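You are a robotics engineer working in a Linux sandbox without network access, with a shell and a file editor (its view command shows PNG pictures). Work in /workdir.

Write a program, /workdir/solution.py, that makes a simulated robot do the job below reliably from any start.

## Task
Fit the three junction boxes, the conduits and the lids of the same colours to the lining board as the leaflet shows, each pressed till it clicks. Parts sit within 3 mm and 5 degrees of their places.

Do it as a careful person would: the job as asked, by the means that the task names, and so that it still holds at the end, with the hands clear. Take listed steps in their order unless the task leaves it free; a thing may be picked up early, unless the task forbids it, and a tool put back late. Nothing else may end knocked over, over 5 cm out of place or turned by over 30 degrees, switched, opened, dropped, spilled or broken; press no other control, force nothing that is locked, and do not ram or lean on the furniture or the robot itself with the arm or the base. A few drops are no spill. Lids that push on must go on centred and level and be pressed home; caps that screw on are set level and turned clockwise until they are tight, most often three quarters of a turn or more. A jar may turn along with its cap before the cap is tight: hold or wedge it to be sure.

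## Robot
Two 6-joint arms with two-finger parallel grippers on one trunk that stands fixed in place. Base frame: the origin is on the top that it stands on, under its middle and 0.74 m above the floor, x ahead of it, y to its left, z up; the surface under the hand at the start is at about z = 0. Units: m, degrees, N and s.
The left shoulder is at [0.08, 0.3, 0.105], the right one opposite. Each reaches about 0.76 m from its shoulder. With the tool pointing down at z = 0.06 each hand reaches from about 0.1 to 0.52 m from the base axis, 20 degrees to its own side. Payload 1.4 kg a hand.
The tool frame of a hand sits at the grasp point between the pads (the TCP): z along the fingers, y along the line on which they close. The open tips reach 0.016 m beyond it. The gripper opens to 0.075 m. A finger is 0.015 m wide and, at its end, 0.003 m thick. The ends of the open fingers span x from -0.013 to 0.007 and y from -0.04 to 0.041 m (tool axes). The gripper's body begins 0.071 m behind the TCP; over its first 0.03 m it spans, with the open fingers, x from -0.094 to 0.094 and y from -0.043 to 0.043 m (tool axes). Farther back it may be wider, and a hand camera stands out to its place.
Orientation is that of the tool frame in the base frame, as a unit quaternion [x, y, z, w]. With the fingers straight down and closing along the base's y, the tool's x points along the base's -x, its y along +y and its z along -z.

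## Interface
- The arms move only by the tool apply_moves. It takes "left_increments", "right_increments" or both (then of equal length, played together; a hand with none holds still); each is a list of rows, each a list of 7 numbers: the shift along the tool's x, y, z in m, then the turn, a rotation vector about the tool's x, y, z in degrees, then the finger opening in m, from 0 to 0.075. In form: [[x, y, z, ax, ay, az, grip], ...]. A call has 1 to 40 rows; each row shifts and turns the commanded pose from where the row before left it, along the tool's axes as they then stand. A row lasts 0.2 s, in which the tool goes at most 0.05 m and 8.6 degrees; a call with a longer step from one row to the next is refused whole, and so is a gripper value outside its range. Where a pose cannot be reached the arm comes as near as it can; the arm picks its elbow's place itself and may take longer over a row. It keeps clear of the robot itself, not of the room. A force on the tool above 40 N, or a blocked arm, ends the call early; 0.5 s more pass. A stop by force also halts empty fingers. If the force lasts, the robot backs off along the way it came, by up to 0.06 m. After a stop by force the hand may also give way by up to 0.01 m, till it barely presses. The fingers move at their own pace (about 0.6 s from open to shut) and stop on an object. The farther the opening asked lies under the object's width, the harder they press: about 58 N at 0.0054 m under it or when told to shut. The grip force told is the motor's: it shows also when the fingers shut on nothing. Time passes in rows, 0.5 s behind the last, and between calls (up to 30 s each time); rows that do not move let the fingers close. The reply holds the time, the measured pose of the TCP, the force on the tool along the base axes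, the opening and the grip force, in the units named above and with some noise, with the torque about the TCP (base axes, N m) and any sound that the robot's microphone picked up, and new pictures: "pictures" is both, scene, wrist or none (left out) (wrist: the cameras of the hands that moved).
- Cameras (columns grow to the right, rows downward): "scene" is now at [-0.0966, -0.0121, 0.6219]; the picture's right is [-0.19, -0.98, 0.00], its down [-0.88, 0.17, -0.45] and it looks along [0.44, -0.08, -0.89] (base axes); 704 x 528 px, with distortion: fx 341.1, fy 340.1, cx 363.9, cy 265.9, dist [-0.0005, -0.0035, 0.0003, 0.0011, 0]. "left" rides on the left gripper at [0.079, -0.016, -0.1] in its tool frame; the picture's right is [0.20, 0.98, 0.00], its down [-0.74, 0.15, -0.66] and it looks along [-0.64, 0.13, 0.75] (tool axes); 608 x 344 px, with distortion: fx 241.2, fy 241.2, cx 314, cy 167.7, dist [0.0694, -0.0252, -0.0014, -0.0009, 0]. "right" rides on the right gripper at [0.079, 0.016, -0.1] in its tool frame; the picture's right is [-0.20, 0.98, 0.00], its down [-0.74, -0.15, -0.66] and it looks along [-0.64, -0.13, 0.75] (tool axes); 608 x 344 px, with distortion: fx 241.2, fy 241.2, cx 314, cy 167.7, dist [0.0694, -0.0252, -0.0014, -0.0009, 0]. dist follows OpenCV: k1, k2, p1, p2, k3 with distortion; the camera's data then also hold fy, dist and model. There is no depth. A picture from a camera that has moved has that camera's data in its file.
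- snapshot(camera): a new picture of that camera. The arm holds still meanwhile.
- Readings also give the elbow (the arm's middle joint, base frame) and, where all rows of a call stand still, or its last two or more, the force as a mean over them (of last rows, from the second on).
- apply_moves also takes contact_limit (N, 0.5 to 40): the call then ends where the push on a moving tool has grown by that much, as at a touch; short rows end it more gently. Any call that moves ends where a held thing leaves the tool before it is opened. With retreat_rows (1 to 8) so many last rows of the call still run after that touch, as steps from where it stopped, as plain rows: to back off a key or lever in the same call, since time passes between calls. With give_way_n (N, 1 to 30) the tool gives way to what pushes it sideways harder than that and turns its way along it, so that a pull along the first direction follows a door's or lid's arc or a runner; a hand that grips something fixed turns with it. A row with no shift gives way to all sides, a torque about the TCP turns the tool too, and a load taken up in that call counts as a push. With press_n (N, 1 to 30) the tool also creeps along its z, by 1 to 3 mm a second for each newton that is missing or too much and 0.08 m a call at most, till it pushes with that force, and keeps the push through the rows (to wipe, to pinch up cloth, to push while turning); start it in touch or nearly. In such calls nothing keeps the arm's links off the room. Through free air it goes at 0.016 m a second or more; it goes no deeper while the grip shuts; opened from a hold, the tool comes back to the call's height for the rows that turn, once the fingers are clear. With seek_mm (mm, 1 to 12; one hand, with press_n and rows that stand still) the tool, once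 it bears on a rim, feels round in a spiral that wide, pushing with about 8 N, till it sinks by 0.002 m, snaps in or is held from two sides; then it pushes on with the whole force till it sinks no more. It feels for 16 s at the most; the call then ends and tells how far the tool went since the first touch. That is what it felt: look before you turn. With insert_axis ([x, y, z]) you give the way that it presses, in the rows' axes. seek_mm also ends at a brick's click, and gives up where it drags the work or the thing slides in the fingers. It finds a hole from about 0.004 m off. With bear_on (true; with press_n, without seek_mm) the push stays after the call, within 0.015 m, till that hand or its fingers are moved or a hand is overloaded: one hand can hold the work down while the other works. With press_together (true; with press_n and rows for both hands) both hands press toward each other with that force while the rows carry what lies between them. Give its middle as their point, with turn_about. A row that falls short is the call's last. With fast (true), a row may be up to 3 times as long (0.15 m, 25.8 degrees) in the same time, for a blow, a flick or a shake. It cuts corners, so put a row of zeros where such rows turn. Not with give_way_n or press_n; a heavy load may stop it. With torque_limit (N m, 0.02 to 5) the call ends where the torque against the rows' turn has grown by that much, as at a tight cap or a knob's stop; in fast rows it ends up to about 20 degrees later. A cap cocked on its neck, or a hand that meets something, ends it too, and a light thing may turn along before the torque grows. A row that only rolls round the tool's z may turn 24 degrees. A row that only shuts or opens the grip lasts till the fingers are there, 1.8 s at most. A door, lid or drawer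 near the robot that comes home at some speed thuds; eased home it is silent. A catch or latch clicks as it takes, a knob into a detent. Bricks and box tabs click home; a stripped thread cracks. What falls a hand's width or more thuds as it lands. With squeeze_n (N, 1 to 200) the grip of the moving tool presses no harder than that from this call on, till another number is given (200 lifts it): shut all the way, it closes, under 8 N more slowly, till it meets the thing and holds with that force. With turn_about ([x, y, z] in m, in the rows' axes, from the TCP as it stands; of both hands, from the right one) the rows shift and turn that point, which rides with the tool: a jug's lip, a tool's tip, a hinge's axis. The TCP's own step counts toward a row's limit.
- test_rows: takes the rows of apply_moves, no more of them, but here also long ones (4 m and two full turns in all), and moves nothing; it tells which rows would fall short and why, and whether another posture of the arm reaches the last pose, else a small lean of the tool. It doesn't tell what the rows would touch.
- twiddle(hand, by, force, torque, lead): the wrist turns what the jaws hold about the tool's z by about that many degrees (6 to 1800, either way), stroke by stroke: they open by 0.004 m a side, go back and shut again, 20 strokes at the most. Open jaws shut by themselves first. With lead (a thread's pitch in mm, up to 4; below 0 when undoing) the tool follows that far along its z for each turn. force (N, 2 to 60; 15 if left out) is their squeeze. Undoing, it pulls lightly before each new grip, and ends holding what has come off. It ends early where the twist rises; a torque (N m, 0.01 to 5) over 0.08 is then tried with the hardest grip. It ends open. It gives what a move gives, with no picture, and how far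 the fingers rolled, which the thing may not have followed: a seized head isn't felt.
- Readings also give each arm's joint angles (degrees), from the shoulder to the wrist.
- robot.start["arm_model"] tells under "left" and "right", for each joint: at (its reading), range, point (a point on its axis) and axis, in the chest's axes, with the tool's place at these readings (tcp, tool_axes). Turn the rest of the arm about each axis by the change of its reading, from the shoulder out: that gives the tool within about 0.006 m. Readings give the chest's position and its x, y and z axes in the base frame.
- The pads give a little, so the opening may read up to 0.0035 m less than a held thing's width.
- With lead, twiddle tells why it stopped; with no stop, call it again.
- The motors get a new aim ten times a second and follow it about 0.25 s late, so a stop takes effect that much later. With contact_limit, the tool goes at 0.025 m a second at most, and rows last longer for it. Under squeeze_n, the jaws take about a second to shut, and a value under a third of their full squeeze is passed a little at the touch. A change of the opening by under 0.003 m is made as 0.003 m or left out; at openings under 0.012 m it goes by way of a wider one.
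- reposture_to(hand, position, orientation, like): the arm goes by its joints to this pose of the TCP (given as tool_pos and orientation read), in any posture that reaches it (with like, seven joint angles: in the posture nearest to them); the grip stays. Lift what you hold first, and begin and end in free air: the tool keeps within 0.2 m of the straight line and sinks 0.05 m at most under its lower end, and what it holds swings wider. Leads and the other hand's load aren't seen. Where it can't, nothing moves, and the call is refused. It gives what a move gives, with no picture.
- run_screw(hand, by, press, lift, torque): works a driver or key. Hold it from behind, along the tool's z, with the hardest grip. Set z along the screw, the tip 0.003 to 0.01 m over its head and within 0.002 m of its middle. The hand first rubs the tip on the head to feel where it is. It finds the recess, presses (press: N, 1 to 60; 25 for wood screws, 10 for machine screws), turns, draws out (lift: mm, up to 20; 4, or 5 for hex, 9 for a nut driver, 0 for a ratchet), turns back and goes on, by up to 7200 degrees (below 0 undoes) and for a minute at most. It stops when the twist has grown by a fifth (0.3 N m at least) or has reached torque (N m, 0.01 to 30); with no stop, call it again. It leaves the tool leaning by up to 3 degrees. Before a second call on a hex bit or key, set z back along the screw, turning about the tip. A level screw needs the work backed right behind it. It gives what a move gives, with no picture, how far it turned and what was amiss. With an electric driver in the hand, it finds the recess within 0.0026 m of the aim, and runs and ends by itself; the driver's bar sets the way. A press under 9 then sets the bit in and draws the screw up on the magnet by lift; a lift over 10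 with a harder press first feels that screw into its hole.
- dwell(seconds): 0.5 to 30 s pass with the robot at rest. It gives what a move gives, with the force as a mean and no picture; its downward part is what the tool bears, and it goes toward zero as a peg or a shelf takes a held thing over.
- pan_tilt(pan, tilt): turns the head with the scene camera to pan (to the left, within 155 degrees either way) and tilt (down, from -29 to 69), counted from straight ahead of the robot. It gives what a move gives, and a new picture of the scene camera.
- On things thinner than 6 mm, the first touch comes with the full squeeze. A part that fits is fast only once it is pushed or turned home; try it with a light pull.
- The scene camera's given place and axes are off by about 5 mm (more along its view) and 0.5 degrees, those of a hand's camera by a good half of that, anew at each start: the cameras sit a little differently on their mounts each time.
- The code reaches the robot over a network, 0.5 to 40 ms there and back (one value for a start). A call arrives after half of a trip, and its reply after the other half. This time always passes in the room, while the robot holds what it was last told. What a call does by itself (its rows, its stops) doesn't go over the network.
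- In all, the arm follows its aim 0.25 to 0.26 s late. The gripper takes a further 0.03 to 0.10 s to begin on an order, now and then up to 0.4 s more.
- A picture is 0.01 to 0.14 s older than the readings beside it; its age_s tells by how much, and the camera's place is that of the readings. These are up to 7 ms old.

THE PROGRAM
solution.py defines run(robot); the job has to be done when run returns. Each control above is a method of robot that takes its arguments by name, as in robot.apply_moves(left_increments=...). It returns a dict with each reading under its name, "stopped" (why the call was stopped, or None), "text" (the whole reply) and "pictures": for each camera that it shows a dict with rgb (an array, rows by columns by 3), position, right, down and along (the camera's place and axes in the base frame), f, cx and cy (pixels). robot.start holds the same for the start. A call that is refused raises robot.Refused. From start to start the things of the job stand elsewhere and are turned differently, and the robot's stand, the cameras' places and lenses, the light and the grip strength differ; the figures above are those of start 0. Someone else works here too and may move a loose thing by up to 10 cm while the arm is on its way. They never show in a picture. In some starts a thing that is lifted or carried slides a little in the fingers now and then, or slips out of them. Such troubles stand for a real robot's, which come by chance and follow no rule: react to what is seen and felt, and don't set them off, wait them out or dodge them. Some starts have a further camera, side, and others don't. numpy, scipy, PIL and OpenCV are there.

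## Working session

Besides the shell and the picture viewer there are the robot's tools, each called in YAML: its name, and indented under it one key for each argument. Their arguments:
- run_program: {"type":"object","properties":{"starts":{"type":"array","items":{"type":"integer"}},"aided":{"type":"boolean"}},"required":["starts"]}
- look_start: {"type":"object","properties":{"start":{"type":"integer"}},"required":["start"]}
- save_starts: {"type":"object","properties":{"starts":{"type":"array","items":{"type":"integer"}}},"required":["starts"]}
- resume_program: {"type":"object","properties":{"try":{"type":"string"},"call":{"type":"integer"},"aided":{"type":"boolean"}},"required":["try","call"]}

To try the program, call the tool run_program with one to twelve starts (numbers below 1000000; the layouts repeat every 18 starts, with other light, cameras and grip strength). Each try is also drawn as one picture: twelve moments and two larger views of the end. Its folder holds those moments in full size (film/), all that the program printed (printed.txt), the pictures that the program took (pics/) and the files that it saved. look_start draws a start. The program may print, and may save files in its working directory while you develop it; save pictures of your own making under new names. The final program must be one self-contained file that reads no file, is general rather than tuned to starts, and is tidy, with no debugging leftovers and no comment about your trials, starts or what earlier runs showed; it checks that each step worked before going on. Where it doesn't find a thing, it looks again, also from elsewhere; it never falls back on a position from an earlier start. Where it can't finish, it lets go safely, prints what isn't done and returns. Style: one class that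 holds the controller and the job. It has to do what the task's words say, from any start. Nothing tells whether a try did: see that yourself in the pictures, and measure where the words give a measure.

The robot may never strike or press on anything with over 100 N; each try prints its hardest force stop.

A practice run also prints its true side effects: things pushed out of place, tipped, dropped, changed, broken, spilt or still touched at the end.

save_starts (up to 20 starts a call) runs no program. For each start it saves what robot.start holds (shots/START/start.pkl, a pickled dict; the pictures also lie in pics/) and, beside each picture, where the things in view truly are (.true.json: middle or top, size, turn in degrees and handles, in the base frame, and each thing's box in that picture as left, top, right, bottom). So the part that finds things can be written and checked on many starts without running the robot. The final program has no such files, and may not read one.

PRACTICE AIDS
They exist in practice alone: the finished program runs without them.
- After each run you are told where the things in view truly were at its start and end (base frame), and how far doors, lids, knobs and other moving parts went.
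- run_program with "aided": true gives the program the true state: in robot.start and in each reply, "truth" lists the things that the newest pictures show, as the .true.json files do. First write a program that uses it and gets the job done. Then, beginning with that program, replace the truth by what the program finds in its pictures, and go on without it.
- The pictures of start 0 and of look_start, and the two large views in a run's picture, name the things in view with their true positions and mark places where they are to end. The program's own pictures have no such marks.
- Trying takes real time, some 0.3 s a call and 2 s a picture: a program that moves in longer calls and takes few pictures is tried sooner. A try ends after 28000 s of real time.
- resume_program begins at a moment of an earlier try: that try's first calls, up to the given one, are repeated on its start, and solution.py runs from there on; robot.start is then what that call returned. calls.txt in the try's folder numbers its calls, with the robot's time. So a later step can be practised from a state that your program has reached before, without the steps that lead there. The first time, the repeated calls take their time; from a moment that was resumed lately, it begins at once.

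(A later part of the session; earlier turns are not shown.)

```bash
cd /workdir; ls; ls src dev; wc -l src/*.py; cat src/a_geometry.py src/b_models.py
```

```text
dev
pics
runs
shots
solution.py
src
start0
view
dev:
ba.py
base.py
boards.pkl
bp.pkl
bp2.pkl
e1.py
e2.py
e3.py
e4.py
e5.py
kin0.py
lib.py
log.txt
mod.py
mont.py
t1.py
t10.py
t11.py
t12.py
t13.py
t2.py
t3.py
t4.py
t5.py
t6.py
t7.py
t8.py
t9.py
vis.py

src:
a_geometry.py
b_models.py
c_vision.py
d_head.py
e_survey.py
  123 src/a_geometry.py
  184 src/b_models.py
  214 src/c_vision.py
  116 src/d_head.py
  134 src/e_survey.py
  771 total
"""Fit the junction boxes, conduits and lids to the lining board.

Lengths are in metres and angles in degrees, except in the shape models, which are in
millimetres. Poses are 4x4 matrices; most helpers also take stacks of them.
"""
from functools import lru_cache, partial
from types import SimpleNamespace

import cv2
import numpy as np
from scipy.spatial import ConvexHull
from scipy.spatial.transform import Rotation

# ---------------------------------------------------------------- poses

inv = np.linalg.inv
norm = partial(np.linalg.norm, axis=-1)


def shift(x=0.0, y=0.0, z=0.0):
    offset = np.stack(np.broadcast_arrays(x, y, z), -1)
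    pose = np.zeros(offset.shape[:-1] + (4, 4)) + np.eye(4)
    pose[..., :3, 3] = offset
    return pose


def turn(axis, degrees):
    angle, i, j = np.radians(degrees), (axis + 1) % 3, (axis + 2) % 3
    pose = np.zeros(np.shape(angle) + (4, 4)) + np.eye(4)
    pose[..., i, i] = pose[..., j, j] = np.cos(angle)
    pose[..., j, i], pose[..., i, j] = np.sin(angle), -np.sin(angle)
    return pose


rx, ry, rz = (partial(turn, axis) for axis in range(3))


def twist(step):
    """The pose of a shift followed by a rotation vector (radians)."""
    step = np.asarray(step, float)
    pose = shift(step[..., 0], step[..., 1], step[..., 2])
    pose[..., :3, :3] = Rotation.from_rotvec(step[..., 3:]).as_matrix()
    return pose


def between(a, b):
    """The twist, in the axes of a, that leads from pose a to pose b."""
    step = inv(a) @ b
    return np.concatenate([step[..., :3, 3], Rotation.from_matrix(step[..., :3, :3]).as_rotvec()], -1)


def apart(a, b):
    """Distance and angle between two poses."""
    step = between(a, b)
    return norm(step[..., :3]), np.degrees(norm(step[..., 3:]))


def move(pose, points):
    return points @ pose[..., :3, :3].swapaxes(-1, -2) + pose[..., None, :3, 3]


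def spread(millimetres, degrees):
    """Covariance of a twist with these standard deviations."""
    return np.diag(np.r_[np.ones(3) * millimetres / 1000, np.radians(np.ones(3) * degrees)] ** 2)


def carried(doubt, frame):
    """A twist covariance given in `frame` (a pose in some body), as it shows at the body's origin."""
    slopes = between(np.eye(4), frame @ twist(1e-5 * np.eye(6)) @ inv(frame)).T / 1e-5
    return slopes @ doubt @ slopes.T


def ramp(value, low, high):
    return np.clip((value - low) / (high - low), 0, 1)


# ---------------------------------------------------------------- arms
# Joints: azimuth, shoulder, elbow, wrist pitch, wrist side tilt, roll.

SIDE = {'left': 1.0, 'right': -1.0}
DOWN = np.diag([-1.0, 1.0, -1.0, 1.0])
UPPER_ARM, FOREARM, WRIST, HAND = 0.264, (0.245, 0.0, 0.06), 0.074, (-0.044, 0.0, -0.1663)
LOWEST = np.array([-140.0, -80, 8, -82, -80, -112])
HIGHEST = np.array([140.0, 110, 168, 83, 80, 112])


def links(hand, joints):
    """Frames of the shoulder, elbow, both wrist joints and the tool."""
    q = np.moveaxis(np.asarray(joints, float), -1, 0)
    shoulder = shift(0.06, 0.3 * SIDE[hand], 0.105) @ rz(q[0]) @ shift(0.02) @ ry(q[1])
    elbow = shoulder @ shift(z=UPPER_ARM) @ ry(q[2] - 90)
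    pitch = elbow @ shift(*FOREARM) @ ry(q[3] - 90)
    side = pitch @ shift(z=-WRIST) @ rx(q[4])
    return shoulder, elbow, pitch, side, side @ rz(q[5]) @ shift(*HAND) @ DOWN


def forward(hand, joints):
    return links(hand, joints)[-1]


def inverse(hand, tool):
    """Elbow-up joint angles of a tool pose; NaN where it is out of reach."""
    x, y, z = np.moveaxis((tool @ shift(*HAND))[..., :3, 3] - (0.06, 0.3 * SIDE[hand], 0.105), -1, 0)
    azimuth = np.degrees(np.arctan2(y, x))
    along = (rz(-azimuth) @ tool)[..., :3, 2]
    side, lean = np.degrees(np.arcsin(np.clip(along[..., 1], -1, 1))), np.arctan2(along[..., 0], -along[..., 2])
    out, up = np.hypot(x, y) - WRIST * np.sin(lean) - 0.02, z + WRIST * np.cos(lean)
    span = np.hypot(out, up)
    cosine = (UPPER_ARM ** 2 + span ** 2 - norm(FOREARM) ** 2) / (2 * UPPER_ARM * span)
    shoulder = np.arctan2(out, up) - np.arccos(np.where(abs(cosine) < 0.995, cosine, np.nan))
    forearm = np.arctan2(out - UPPER_ARM * np.sin(shoulder), up - UPPER_ARM * np.cos(shoulder))
    forearm = np.degrees(forearm + np.arctan2(FOREARM[2], FOREARM[0]))
    shoulder, lean = np.degrees(shoulder), np.degrees(lean)
    rest = rx(-side) @ ry(lean) @ rz(-azimuth) @ tool @ DOWN
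    roll = np.degrees(np.arctan2(rest[..., 1, 0], rest[..., 0, 0]))
    return np.stack([azimuth, shoulder, forearm - shoulder, 180 - lean - forearm, side, roll], -1)


def slack(joints):
    """Degrees left to the nearest joint limit."""
    return np.nan_to_num(np.minimum(joints - LOWEST, HIGHEST - joints), nan=-99).min(-1)


# ---------------------------------------------------------------- shapes
# A model is a union of convex solids, each given by its corners and its material.

ORANGE, BLUE, GREEN, WOOD, DARK, PALE, METAL, BACKGROUND = range(8)
COLOURS = {ORANGE: 'orange', BLUE: 'blue', GREEN: 'green'}
TABLE = ((-0.05, 0.74), (-0.9, 0.92))
BOARD_TOP = 0.040
HOLES = {ORANGE: (-70, 130), BLUE: (-70, -130), GREEN: (70, -130)}
NOTCHES = {ORANGE: (270,), BLUE: (0, 90), GREEN: (90, 180)}
CLIPS = ((-70, 75, 0), (-70, -75, 0), (70, -75, 0), (70, 173.5, 0), (-25, -130, 90), (25, -130, 90))
# Length, middle and heading of each conduit on the board.
CONDUITS = {'short': (104, 0, -130, 0), 'medium': (224, -70, 0, 90), 'long': (292, 70, 34, 90)}
# Sections of a finger: z, front x, back x, thickness.
FINGER = np.array([(15, 6, -4.6, 2.7), (3, 6.4, -15, 3.8), (-22, 8.8, -32, 8), (-44, 9.2, -53, 17), (-60, 8.3, -86, 28)])


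def block(x0, x1, y0, y1, z0, z1):
    return np.array([(x, y, z) for x in (x0, x1) for y in (y0, y1) for z in (z0, z1)], float)


def square(half, z0, z1):
    return block(-half, half, -half, half, z0, z1)


def cylinder(radius, z0, z1):
    angles = np.arange(24) * np.pi / 12
    return np.array([(radius * np.cos(a), radius * np.sin(a), z) for a in angles for z in (z0, z1)])


def build(solids, spacing=2.5):
    """Face planes for ray casting, points along the edges, and bounding boxes."""
    planes, counts, edges = [], [], []
    for corners, _ in solids:
        hull = ConvexHull(corners)
        faces = hull.equations
        distinct = faces[np.unique(faces.round(4) + 0.0, axis=0, return_index=True)[1]]
        planes.append(distinct * (1, 1, 1, 0.001))
        counts.append(len(distinct))
        for i, triangle in enumerate(hull.simplices):
            for corner, j in enumerate(hull.neighbors[i]):
                if j > i and faces[i, :3] @ faces[j, :3] < 0.9999:
                    a, b = corners[np.delete(triangle, corner)]
                    count = max(1, round(norm(b - a) / spacing))
                    edges += [((a + (b - a) * (k + 0.5) / count) / 1000, (b - a) / norm(b - a), faces[i, :3], faces[j, :3])
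                              for k in range(count)]
    points, tangents, left, right = np.array(edges).swapaxes(0, 1)
    return SimpleNamespace(
        planes=np.vstack(planes), first=np.cumsum(counts) - counts, owner=np.repeat(np.arange(len(solids)), counts),
        materials=np.array([material for _, material in solids]), points=points, tangents=tangents, left=left, right=right,
        corners=np.vstack([corners for corners, _ in solids]) / 1000,
        bounds=np.array([(corners.min(0), corners.max(0)) for corners, _ in solids]) / 1000)


def board_model():
    """Origin: middle of the top face."""
    half, solids = 24.2, []
    for x, holes in ((-70, (-130, 130)), (70, (-130,))):
        cuts = [-200] + [y + side * half for y in holes for side in (-1, 1)] + [200]
        solids += [(block(x - half, x + half, y0, y1, -15, 0), WOOD) for y0, y1 in zip(cuts[::2], cuts[1::2])]
    solids += [(block(x0, x1, -200, 200, -15, 0), WOOD) for x0, x1 in ((-115, -70 - half), (half - 70, 70 - half), (70 + half, 115))]
    solids += [(block(-115, 115, y - 20, y + 20, -40, -15), WOOD) for y in (-180, 0, 180)]
    for colour, (x, y) in HOLES.items():
        solids.append((block(x - 20, x + 20, np.sign(y) * 167, np.sign(y) * 179, 0, 0.3), colour))
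    cheek = np.array([(x, y, z) for x, z in ((10.5, 0), (14.5, 0), (14.5, 34), (12.6, 34), (10.5, 29)) for y in (-7, 7)])
    for x, y, heading in CLIPS:
        place = shift(x, y) @ rz(heading)
        solids += [(move(place, corners), METAL) for corners in (block(-10.5, 10.5, -7, 7, 0, 12.5), cheek, cheek * (-1, 1, 1))]
    solids.append((block(55.5, 84.5, 180.5, 185.6, 0, 34), METAL))
    solids += [(block(x - 12, x + 12, 200 * side, 222 * side, -40, -37), METAL) for x in (-70, 70) for side in (-1, 1)]
    return build(solids)


def rack_model():
    solids = [block(-40, 40, -88, 88, 0, 3)]
    for x in (-34, 34):
        solids.append(block(x - 6, x + 6, -88, 88, 0, 12))
        solids += [block(x - 6, x + 6, y - 2.5, y + 2.5, 12, 23) for slot in (-56, 4, 66) for y in (slot - 13, slot + 13)]
    return build([(corners, WOOD) for corners in solids])


def leaflet_model():
    """The sheet leans back; it is cut into strips so that its bounding boxes hug it."""
    steps = np.linspace(0, 1, 13)
    strips = [np.array([(x, y, 265 * t) for t in pair for x in (142 * t - 92, 96) for y in (-211, 211)]) for pair in zip(steps, steps[1:])]
    return build([(corners, PALE) for corners in strips], 8)


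def box_model(colour):
    """Origin: where the body rests on the board. Each notch has a stop for its conduit behind it."""
    solids = [square(23.4, -12, 0), square(28, 0, 3)]
    cheek = np.array([(x, y, z) for x in (24.6, 28) for y, z in ((11, 0), (28, 0), (28, 41), (12.8, 41), (11, 37.6))])
    notched = [cheek, cheek * (1, -1, 1), block(24.6, 28, -11, 11, 0, 11.6), block(14.4, 17.5, -4, 4, 0, 28)]
    for heading in (0, 90, 180, 270):
        wall = notched if heading in NOTCHES[colour] else [block(24.6, 28, -28, 28, 0, 41)]
        solids += [move(rz(heading), corners) for corners in wall]
    return build([(corners, colour) for corners in solids])


def lid_model(colour):
    """Origin: where the plate rests on the box."""
    return build([(corners, colour) for corners in (square(23.8, -5, 0), square(28, 0, 3), cylinder(7.8, 3, 23))])


def conduit_model(length):
    """Origin: the middle, with x along the axis."""
    return build([(move(ry(90), cylinder(10, -length / 2, length / 2)), PALE)])


def stand_model():
    """The arms' feet and shoulders and the camera mast, in the base frame."""
    solids = [np.vstack([square(25, 0, 1), square(25, 449, 450) - (175, 0, 0)]), square(45, 0, 35)]
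    for y in (-300, 300):
        solids += [block(15, 105, y - 45, y + 45, 0, 170), block(22, 98, y - 102, y + 102, 0, 8)]
    return build([(corners, DARK) for corners in solids], 50)


def finger_sections(gap):
    return np.array([[(front, 0, z), (front, thick, z), (0.7 * back + 0.3 * front, 0.8 * thick, z), (back, 0, z)]
                     for z, front, back, thick in FINGER]) + (0, gap / 2, 0)


@lru_cache(maxsize=None)
def finger_model(gap):
    rings = finger_sections(gap)
    return build([(np.vstack(pair) * (1, side, 1), DARK) for pair in zip(rings, rings[1:]) for side in (-1, 1)])


PALM = build([(block(-96, 7, -70, 70, -130, -60), DARK)], 50)


def hand_spheres(hand, gap):
    """Centres and radii of spheres that cover a hand, in the tool's frame."""
    rings = finger_sections(1000 * gap)
    rings = np.vstack([np.linspace(a, b, 3, endpoint=False) for a, b in zip(rings, rings[1:])] + [rings[-1:]])
    finger = np.concatenate([rings, (rings[:, 1:3] + rings[:, 2:]) / 2], 1).reshape(-1, 3)
    spheres = [(*point, 0) for point in np.vstack([finger, finger * (1, -1, 1)])]
    spheres += [(x, y, -84, 22) for x in (-76, -44, -12) for y in (-24, 0, 24)] + [(-44, 0, z, 33) for z in (-115, -145, -175)]
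    spheres += [(79, -16 * SIDE[hand], -106, 20), (48, -10 * SIDE[hand], -108, 16), (18, 0, -108, 16)]
    return np.array(spheres) / 1000


def clearance(things, points, radii, most=0.03):
    """The least distance from each set of spheres to the table and to the things' bounding boxes."""
    radii = np.broadcast_to(radii, points.shape[:-1]).ravel()
    gaps = np.minimum(points[..., 2].ravel() - radii, most)
    for thing in things:
        local, (low, high) = move(inv(thing.pose), points.reshape(-1, 3)), thing.model.bounds.swapaxes(0, 1)
        near = np.flatnonzero(np.maximum(low.min(0) - local, local - high.max(0)).max(1) < gaps + radii)
        for a, b in zip(low, high):
            out = np.maximum(a - local[near], local[near] - b)
            gaps[near] = np.minimum(gaps[near], norm(np.maximum(out, 0)) + np.minimum(out.max(1), 0) - radii[near])
    return gaps.reshape(points.shape[:-1]).min(-1)


def grasp_poses(floor, headings, tilts, places=(0,)):
    """Tool poses in a part's frame with the pads over `places` along x and the lowest fingertip corner at `floor`."""
    poses = []
    for turned in (rz(heading) @ ry(-tilt) @ DOWN for heading in headings for tilt in tilts):
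        lowest = move(turned, finger_sections(0)[:, ::3].reshape(-1, 3))[:, 2].min()
        x, y, _ = move(turned, np.array([-1.5, 0, 10]))[0]
        poses += [shift((place - x) / 1000, -y / 1000, (floor - lowest) / 1000) @ turned for place in places]
    return np.array(poses)


def make_parts():
    """The parts in the leaflet's order. `alike` lists the turns that leave a part the same."""
    tilts, parts = np.arange(-24, 49, 8), []
    for colour, (x, y) in HOLES.items():
        parts.append(dict(name=COLOURS[colour] + ' box', kind='box', material=colour, model=box_model(colour), width=0.056,
                          seat=shift(x / 1000, y / 1000), rest=0.012, hover=0.052, alike=rz([0]),
                          grasps=grasp_poses(3.5, (0, 90, 180, 270), tilts)))
    for name, (length, x, y, heading) in CONDUITS.items():
        places = np.arange(-(length // 2 - 20) // 12 * 12 + 12, length / 2 - 20, 12)
        parts.append(dict(name=name + ' conduit', kind='conduit', material=PALE, model=conduit_model(length), width=0.020,
                          seat=shift(x / 1000, y / 1000, 0.0225) @ rz(heading), rest=0.010, hover=0.040, length=length / 1000,
                          alike=(rz([[0], [180]]) @ rx(np.arange(-30, 31, 10))).reshape(-1, 4, 4),
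                          grasps=grasp_poses(-7, (0,), tilts[1:-1], places)))
    for colour, (x, y) in HOLES.items():
        parts.append(dict(name=COLOURS[colour] + ' lid', kind='lid', material=colour, model=lid_model(colour), width=0.0156,
                          seat=shift(x / 1000, y / 1000, 0.041), rest=0.005, hover=0.040, alike=rz([0, 90, 180, 270]),
                          grasps=grasp_poses(6, range(0, 90, 15), tilts)))
    return [SimpleNamespace(pose=None, doubt=None, holder=None, grasp=None, fitted=False, **part) for part in parts]
```

```bash
cd /workdir; cat src/c_vision.py src/d_head.py
```

```text
# ---------------------------------------------------------------- pictures
# A scene is a list of (model, pose in the camera's frame); the thing sought comes first.


def prepare(shot, camera):
    """A picture with its lens data and, for each material, how much each pixel looks like it."""
    rgb = shot['rgb'].astype(np.float32)
    level = np.log(cv2.GaussianBlur(rgb, (0, 0), 0.8) + 6)
    level[..., 0] += 0.08 * ramp(rgb[..., 0], 244, 254) * (rgb[..., 1] < 200)
    red, blue, light = level[..., 0] - level[..., 1], level[..., 2] - level[..., 1], level.mean(2)
    exposed = (light > 3.5) & (light < 5.5)
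    for radius in (0.25, 0.15, 0.08, 0.06):
        grey = exposed & (np.hypot(red, blue) < radius)
        if grey.any():
            red, blue = red - np.median(red[grey]), blue - np.median(blue[grey])
    looks = np.zeros((8,) + light.shape, np.float32)
    looks[ORANGE] = np.maximum(ramp(red, 0.32, 0.45), ramp(red + 0.6 * blue, 0.09, 0.17) * ramp(red, 0.12, 0.22))
    looks[ORANGE] *= ramp(-blue - 0.25 * red, 0, 0.06)
    looks[BLUE] = ramp(blue - red, 0.2, 0.45) * ramp(blue, 0.08, 0.2)
    looks[GREEN] = ramp(-red, 0.12, 0.35) * ramp(-blue, 0.05, 0.2)
    looks[WOOD] = ramp(red - blue, 0.08, 0.25) * ramp(red, -0.1, 0) * ramp(-blue - 0.25 * red, -0.06, 0) * (1 - looks[ORANGE])
    looks[DARK] = 1.6 * ramp(-light, -5.1, -3.5)
    axes, _, back = np.linalg.svd(np.array([shot['right'], shot['down'], shot['along']]).T)
    given = shift(*shot['position'])
    given[:3, :3] = axes @ back
    lens = np.array([[shot['f'], 0, shot['cx']], [0, shot.get('fy', shot['f']), shot['cy']], [0, 0, 1.0]])
    return SimpleNamespace(camera=camera, given=given, lens=lens, distortion=np.array(shot.get('dist', [0.0] * 5), float),
                           size=np.array(light.shape[::-1]), looks=looks, light=light, warmth=red - blue,
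                           sharp=np.log(cv2.GaussianBlur(rgb, (0, 0), 0.6) + 20))


def project(picture, points):
    k1, k2, p1, p2, k3 = picture.distortion.tolist()
    depth = np.maximum(points[..., 2], 1e-3)
    x, y = points[..., 0] / depth, points[..., 1] / depth
    r = np.minimum(x * x + y * y, 3.0)
    gain = 1 + r * (k1 + r * (k2 + r * k3))
    x, y = x * gain + 2 * p1 * x * y + p2 * (r + 2 * x * x), y * gain + p1 * (r + 2 * y * y) + 2 * p2 * x * y
    return np.stack([x, y], -1) * picture.lens.diagonal()[:2] + picture.lens[:2, 2]


def rays(picture, pixels):
    pixels = np.asarray(pixels, float).reshape(-1, 1, 2)
    flat = cv2.undistortPoints(pixels, picture.lens, picture.distortion).reshape(-1, 2)
    return np.c_[flat, np.ones(len(flat))]


def inside(picture, pixels, border=0):
    return ((pixels > border) & (pixels < picture.size - 1 - border)).all(-1)


def sample(image, pixels):
    return cv2.remap(image, pixels.astype(np.float32), None, cv2.INTER_LINEAR, borderMode=cv2.BORDER_REPLICATE)


def plan_view(pictures, height, cell, area=TABLE):
    """A grid over the table at this height, and a function that resamples one image a picture on it."""
    grid = np.stack(np.meshgrid(np.arange(*area[0], cell), np.arange(*area[1], cell), height, indexing='ij'), -1)[:, :, 0]
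    pixels = [project(picture, move(inv(picture.pose), grid)) for picture in pictures]
    off_centre = np.array([abs(2 * at / picture.size - 1).max(-1) for picture, at in zip(pictures, pixels)])

    def resample(images):
        layers = np.array([sample(image.astype(np.float32), at) for image, at in zip(images, pixels)])
        return np.take_along_axis(layers, off_centre.argmin(0)[None], 0)[0] * (off_centre.min(0) < 0.99)

    return grid, resample


def best_overlay(views, grid, patches, headings):
    """Score and pose at which weighted rectangles (view, weight, x0, x1, y0, y1) cover the most of plan views."""
    cell, best = 1000 * (grid[1, 0, 0] - grid[0, 0, 0]), (-np.inf, None)
    radius = int(np.hypot(*abs(np.array(patches)[:, 2:].reshape(-1, 2, 2)).max((0, 2))) / cell) + 1
    offsets = np.c_[np.mgrid[-radius:radius + 1, -radius:radius + 1].reshape(2, -1).T * cell, np.zeros((2 * radius + 1) ** 2)]
    for heading in headings:
        x, y, _ = move(rz(-heading), offsets).T.reshape(3, 2 * radius + 1, -1)
        kernels = np.zeros((len(views),) + x.shape, np.float32)
        for view, weight, x0, x1, y0, y1 in patches:
            kernels[view] += weight * ramp(np.minimum(x - x0, x1 - x), -cell / 2, cell / 2) * ramp(np.minimum(y - y0, y1 - y), -cell / 2, cell / 2)
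        score = sum(cv2.filter2D(view, -1, kernel, borderType=cv2.BORDER_CONSTANT) for view, kernel in zip(views, kernels))
        score /= np.maximum(kernels, 0).sum()
        if score.max() > best[0]:
            best = score.max(), shift(*grid.reshape(-1, 3)[score.argmax()]) @ rz(heading)
    return best


def cast(scene, directions):
    """Depth, material, surface normal and scene index of what each ray meets first."""
    count = len(directions)
    depth, material = np.full(count, 9.0), np.full(count, BACKGROUND)
    normal, which = np.zeros((count, 3)), np.full(count, -1)
    units = directions / norm(directions)[:, None]
    for index, (model, pose) in enumerate(scene):
        middle = move(pose, model.corners.mean(0))[0]
        near = np.flatnonzero(norm(np.cross(units, middle)) < norm(move(pose, model.corners) - middle).max())
        normals = model.planes[:, :3] @ pose[:3, :3].T
        slope = (directions[near] @ normals.T + 1e-12).astype(np.float32)
        reach = (normals @ pose[:3, 3] - model.planes[:, 3]).astype(np.float32) / slope
        entries = np.where(slope < 0, reach, np.float32(-9))
        enter = np.maximum.reduceat(entries, model.first, axis=1)
        leave = np.minimum.reduceat(np.where(slope > 0, reach, np.float32(9)), model.first, axis=1)
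        enter[(enter >= leave) | (enter < 0.005)] = 9
        hit = enter.min(1) < depth[near]
        solid, near = enter[hit].argmin(1), near[hit]
        face = np.where(model.owner == solid[:, None], entries[hit], -9).argmax(1)
        depth[near], material[near], normal[near], which[near] = enter[hit].min(1), model.materials[solid], normals[face], index
    return depth, material, normal, which


def render(picture, scene, cell=4):
    """Coarse images of the depth, the material and the scene index that the picture should show."""
    grid = np.mgrid[0:picture.size[0]:cell, 0:picture.size[1]:cell].T
    depth, material, _, which = cast(scene, rays(picture, grid + (cell - 1) / 2))
    return [cv2.resize(image.reshape(grid.shape[:2]).astype(np.float32), tuple(picture.size), interpolation=cv2.INTER_NEAREST)
            for image in (depth, material, which)]


def visible_edges(picture, scene, most=1500):
    """Points on the first model's edges that should show, with the materials on both sides of them."""
    model, pose = scene[0]
    points, eye = move(pose, model.points), inv(pose)[:3, 3] - model.points
    left, right = (eye * model.left).sum(1) > 0, (eye * model.right).sum(1) > 0
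    rounded = (model.left * model.right).sum(1) > 0.9
    pixels = project(picture, points)
    shown = np.flatnonzero(np.where(rounded, left != right, left | right) & inside(picture, pixels, 3)
                           & (norm(points[:, :2]) < 1.7 * points[:, 2]))
    if len(shown) < 10:
        return None
    shown = shown[np.linspace(0, len(shown) - 1, min(most, len(shown))).astype(int)]
    points, pixels = points[shown], pixels[shown]
    along = project(picture, points + 1e-4 * model.tangents[shown] @ pose[:3, :3].T) - pixels
    along /= norm(along)[:, None] + 1e-12
    across = along @ [[0, 1], [-1, 0]]
    probes = pixels + np.array([-1.6, -0.05, 0.05, 1.6])[:, None, None] * across
    depth, material, normal, which = (a.reshape(4, -1, *a.shape[1:]) for a in cast(scene, rays(picture, probes)))
    nearest = depth[1:3].min(0) - points[:, 2]
    keep = (nearest > -0.0015) & (nearest < 0.002) & (which[1:3] == 0).any(0)
    keep &= (material[1] != material[2]) | ((normal[1] * normal[2]).sum(1) < 0.8) | (abs(depth[1] - depth[2]) > 0.004)
    keep &= (material[0] == material[1]) & (material[2] == material[3]) & (material[1:3] != DARK).any(0)
    if keep.sum() < 10:
        return None
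    return SimpleNamespace(points=model.points[shown[keep]], pixels=pixels[keep], along=along[keep], across=across[keep],
                           behind=material[0, keep], ahead=material[3, keep])


def match_edges(picture, edges, reach):
    """For each edge point, how far across it the picture's best edge lies, and how good that is."""
    steps = np.arange(-reach - 2, reach + 2.01, 0.5)
    pixels = edges.pixels[:, None] + steps[:, None] * edges.across[:, None]
    profile = sum(sample(picture.sharp, pixels + k * edges.along[:, None]) for k in (-1.5, 0, 1.5)) / 3
    slope = norm(profile[:, 5:-3] - profile[:, 3:-5])
    looks, rows = np.array([sample(image, pixels) for image in picture.looks]), np.arange(len(pixels))
    behind, ahead = looks[edges.behind, rows], looks[edges.ahead, rows]
    change = (behind - ahead)[:, :-8] - (behind - ahead)[:, 8:]
    crease = np.where(edges.behind[:, None] <= WOOD, 0.5 * np.minimum(behind[:, :-8], behind[:, 8:]), 0.5)
    unmarked = (edges.behind == edges.ahead) | (np.minimum(edges.behind, edges.ahead) > DARK)
    quality = np.where(unmarked[:, None], crease, ramp(change, 0, 0.67)) * slope / (slope + 0.08) * ramp(slope, 0.015, 0.04)
    quality *= np.exp(-0.5 * (steps[4:-4] / reach) ** 2)
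    quality = quality[:, 1:-1] * (slope[:, 1:-1] >= slope[:, :-2]) * (slope[:, 1:-1] > slope[:, 2:])
    best = quality.argmax(1)
    before, at, after = (slope[rows, best + k] for k in range(3))
    refinement = 0.25 * np.clip((before - after) / np.minimum(before - 2 * at + after, -1e-6), -1, 1)
    return steps[best + 5] + refinement, quality[rows, best]


def align(picture, scene, doubt, count=1500):
    """Coarse pose of the first model: a random search for where its outline meets changes of material."""
    (model, prior), rng = scene[0], np.random.default_rng(0)
    steps = rng.multivariate_normal(np.zeros(6), doubt, 3 * count)
    best, weights = np.zeros(6), inv(doubt)
    uncovered = (render(picture, scene[1:])[1] != DARK).astype(np.float32)
    for number, width in enumerate((10, 7, 5, 3)):
        edges = visible_edges(picture, [(model, prior @ twist(best))] + scene[1:] * (number > 0))
        if edges is None:
            break
        material = np.minimum(edges.behind, edges.ahead)
        odds = (edges.behind != edges.ahead) * ((material <= WOOD) + 2.0 * (material < WOOD))
        if np.count_nonzero(odds) < 10:
            break
        chosen = rng.choice(len(odds), min(np.count_nonzero(odds), 250), replace=False, p=odds / odds.sum())
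        outward = 0.7 * width * edges.across[chosen] * np.where(edges.behind == material, 1, -1)[chosen, None]
        steps[0] = best
        pixels = project(picture, move(prior @ twist(steps), edges.points[chosen]).astype(np.float32))
        contrast = np.zeros(pixels.shape[:2])
        for kind in set(material[chosen]):
            image, mine = cv2.GaussianBlur(picture.looks[kind], (0, 0), 0.6 * width), material[chosen] == kind
            contrast[:, mine] = sample(image, pixels[:, mine] - outward[mine]) - sample(image, pixels[:, mine] + outward[mine])
        score = (contrast * inside(picture, pixels) * sample(uncovered, pixels)).mean(1) - 0.002 * (steps @ weights * steps).sum(1)
        elite = steps[np.argsort(-score)[:count // 30]]
        best = elite[0]
        steps = rng.choice(elite, count) + rng.multivariate_normal(np.zeros(6), 0.3 * np.cov(elite.T) + 0.002 * doubt, count)
    return prior @ twist(best)


def track(picture, scene, doubt, start=None, reaches=(6, 4, 2.5, 2)):
    """Fine pose of the first model by a robust fit of its edges, with its covariance and the share that fits."""
    (model, prior), weights = scene[0], inv(doubt)
    pose = prior if start is None else start
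    for reach in reaches:
        edges = visible_edges(picture, [(model, pose)] + scene[1:])
        if edges is None:
            return SimpleNamespace(pose=prior, doubt=doubt, fit=0.0, count=0)
        offset, quality = match_edges(picture, edges, reach)
        goal = edges.pixels + offset[:, None] * edges.across
        for scale in (reach / 2, reach / 3.5, max(reach / 6, 0.5)):
            nudged = pose @ twist(np.r_[np.zeros((1, 6)), 1e-5 * np.eye(6)])
            misses = ((goal - project(picture, move(nudged, edges.points))) * edges.across).sum(-1)
            miss, slopes = misses[0], (misses[0] - misses[1:]) / 1e-5
            weighted = slopes * quality / (1 + (miss / scale) ** 2) ** 2 / (3 * scale) ** 2
            information = weighted @ slopes.T + weights
            pose = pose @ twist(np.linalg.solve(information, weighted @ miss - weights @ between(prior, pose)))
    fit = np.mean((abs(miss) < 1) & (quality > 0.1))
    return SimpleNamespace(pose=pose, doubt=inv(information), fit=fit, count=len(miss))


# ---------------------------------------------------------------- the job

WIDEST = 0.075
TUCKED, PARKED = (-15, 85, 70, 0, 0), (38, 50, 75, 0, 0)
FRICTION = np.array([0.2, 0.65, -0.7, 0.7, 0.5, 0.45])
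# The errors of a camera's place: joint offsets, base offset, offset on the hand, and a part that changes with posture.
LOCAL = spread(1.0, 0.25)
ARM_DOUBT = np.diag(np.r_[np.square([2, 2.5, 2.5, 3.5, 2.5, 3.5]), np.square([0.006, 0.006, 0.002]),
                          spread(6, 0.7).diagonal(), LOCAL.diagonal()])
HEAD_DOUBT = np.diag(np.r_[np.zeros(9), spread((4, 4, 7), 0.5).diagonal(), LOCAL.diagonal()])
ON_TABLE = spread((8, 8, 0.3), (0.1, 0.1, 8))
FIXED = spread(0.01, 0.001)


class Fitter:
    """Finds the parts, carries them to the board, presses them home and checks them."""

    def __init__(self, robot):
        self.robot, self.reply = robot, robot.start
        self.aim = {hand: self.reading(hand) for hand in SIDE}
        self.opening = dict.fromkeys(SIDE, WIDEST)
        self.mount = {hand: inv(self.aim[hand]) @ prepare(robot.start['pictures'][hand], hand).given for hand in SIDE}
        self.fingers = {hand: SimpleNamespace(pose=inv(self.mount[hand]), doubt=spread(2.2, 0.35)) for hand in SIDE}
        self.error = {camera: np.zeros(21) for camera in ('scene', *SIDE)}
        self.doubt = {'scene': HEAD_DOUBT, 'left': ARM_DOUBT, 'right': ARM_DOUBT}
        self.last_place = dict.fromkeys(self.error, np.eye(4))
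        self.calibrated, self.working = set(), None
        self.board, self.rack, self.leaflet, self.stand = (
            SimpleNamespace(name=name, model=model(), pose=None, doubt=ON_TABLE, holder=None)
            for name, model in (('board', board_model), ('rack', rack_model), ('leaflet', leaflet_model), ('stand', stand_model)))
        self.stand.pose = np.eye(4)
        self.parts = make_parts()

    # ------------------------------------------------------------ where things are

    def reading(self, hand):
        turned = Rotation.from_quat(self.reply[hand + '_orientation']).as_rotvec()
        return twist(np.r_[self.reply[hand + '_tool_pos'], turned])

    def joints(self, hand):
        return inverse(hand, self.reading(hand))

    def camera_pose(self, camera, given, error):
        """Where a camera that is read to be at `given` truly is, with these errors."""
        offset = twist(error[..., 9:15] + error[..., 15:])
        if camera not in SIDE:
            return given @ offset
        joints = inverse(camera, given @ inv(self.mount[camera])) + error[..., :6]
        return shift(*error[..., 6:9].T) @ forward(camera, joints) @ offset @ self.mount[camera]

    def tool_offset(self, hand):
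        error = self.error[hand]
        return twist(error[9:15] + error[15:]) @ self.mount[hand] @ self.fingers[hand].pose

    def tool_pose(self, hand, joints=None):
        """The true pose of the tool at these joint readings."""
        joints, error = self.joints(hand) if joints is None else joints, self.error[hand]
        return shift(*error[6:9]) @ forward(hand, joints + error[:6]) @ self.tool_offset(hand)

    def joints_for(self, hand, tool):
        """The joint readings at which the tool truly has this pose."""
        error = self.error[hand]
        return inverse(hand, shift(*-error[6:9]) @ tool @ inv(self.tool_offset(hand))) - error[:6]

    def standing(self, without=None):
        """Everything whose place is known and that no hand holds."""
        return [thing for thing in (self.board, self.rack, self.leaflet, self.stand, *self.parts)
                if thing.pose is not None and thing.holder is None and thing is not without]

    def load(self, hand):
        return next((part for part in self.parts if part.holder == hand), None)

    # ------------------------------------------------------------ looking

    def take_picture(self, camera, reply=None):
        picture = prepare((reply or self.robot.snapshot(camera=camera))['pictures'][camera], camera)
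        distance, angle = apart(self.last_place[camera], picture.given)
        kept = np.r_[np.ones(15), np.full(6, 0.9 * np.exp(-distance / 0.08 - angle / 15))]
        self.error[camera], self.doubt[camera] = self.error[camera] * kept, self.doubt[camera] * np.outer(kept, kept)
        self.doubt[camera][15:, 15:] += (1 - kept[-1] ** 2) * LOCAL
        self.last_place[camera] = picture.given
        picture.pose = self.camera_pose(camera, picture.given, self.error[camera])
        return picture

    def scene(self, picture, without=None):
        """The models that may hide something in this picture."""
        scene, hand = [(thing.model, inv(picture.pose) @ thing.pose) for thing in self.standing(without)], picture.camera
        if hand in SIDE:
            tool, part = self.fingers[hand].pose, self.load(hand)
            scene += [(finger_model(round(1000 * self.reply[hand + '_finger_gap'])), tool), (PALM, tool)]
            if part is not None and part is not without:
                scene.append((part.model, tool @ inv(part.grasp)))
        return scene

    def sight(self, picture, thing, turns=rz([0]), least=0.45):
        """Fit a standing thing's model to a picture, and correct both its pose and the camera's by what is seen."""
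        camera = picture.camera
        error, doubt = self.error[camera], self.doubt[camera]
        expected = inv(self.camera_pose(camera, picture.given, error + np.r_[np.zeros((1, 21)), 1e-5 * np.eye(21)])) @ thing.pose
        slopes = between(expected[0], expected[1:]).T / 1e-5
        total, others = slopes @ doubt @ slopes.T + thing.doubt, self.scene(picture, thing)
        rough = align(picture, [(thing.model, expected[0])] + others, total)
        fits = [track(picture, [(thing.model, expected[0] @ guess)] + others, carried(total, inv(guess)), rough @ guess)
                for guess in turns]
        best = int(np.argmax([found.fit for found in fits]))
        found, guess = fits[best], turns[best]
        if found.fit < least or found.count < 40:
            return False
        gain, pose = doubt @ slopes.T @ inv(total), thing.pose
        for _ in range(3):
            miss = between(inv(self.camera_pose(camera, picture.given, error)) @ pose, found.pose @ inv(guess))
            error, pose = error + gain @ miss, pose @ twist(thing.doubt @ inv(total) @ miss)
        self.error[camera], self.doubt[camera] = error, doubt - gain @ (total - carried(found.doubt, guess)) @ gain.T
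        thing.pose, picture.pose = pose @ guess, self.camera_pose(camera, picture.given, error)
        return True
```

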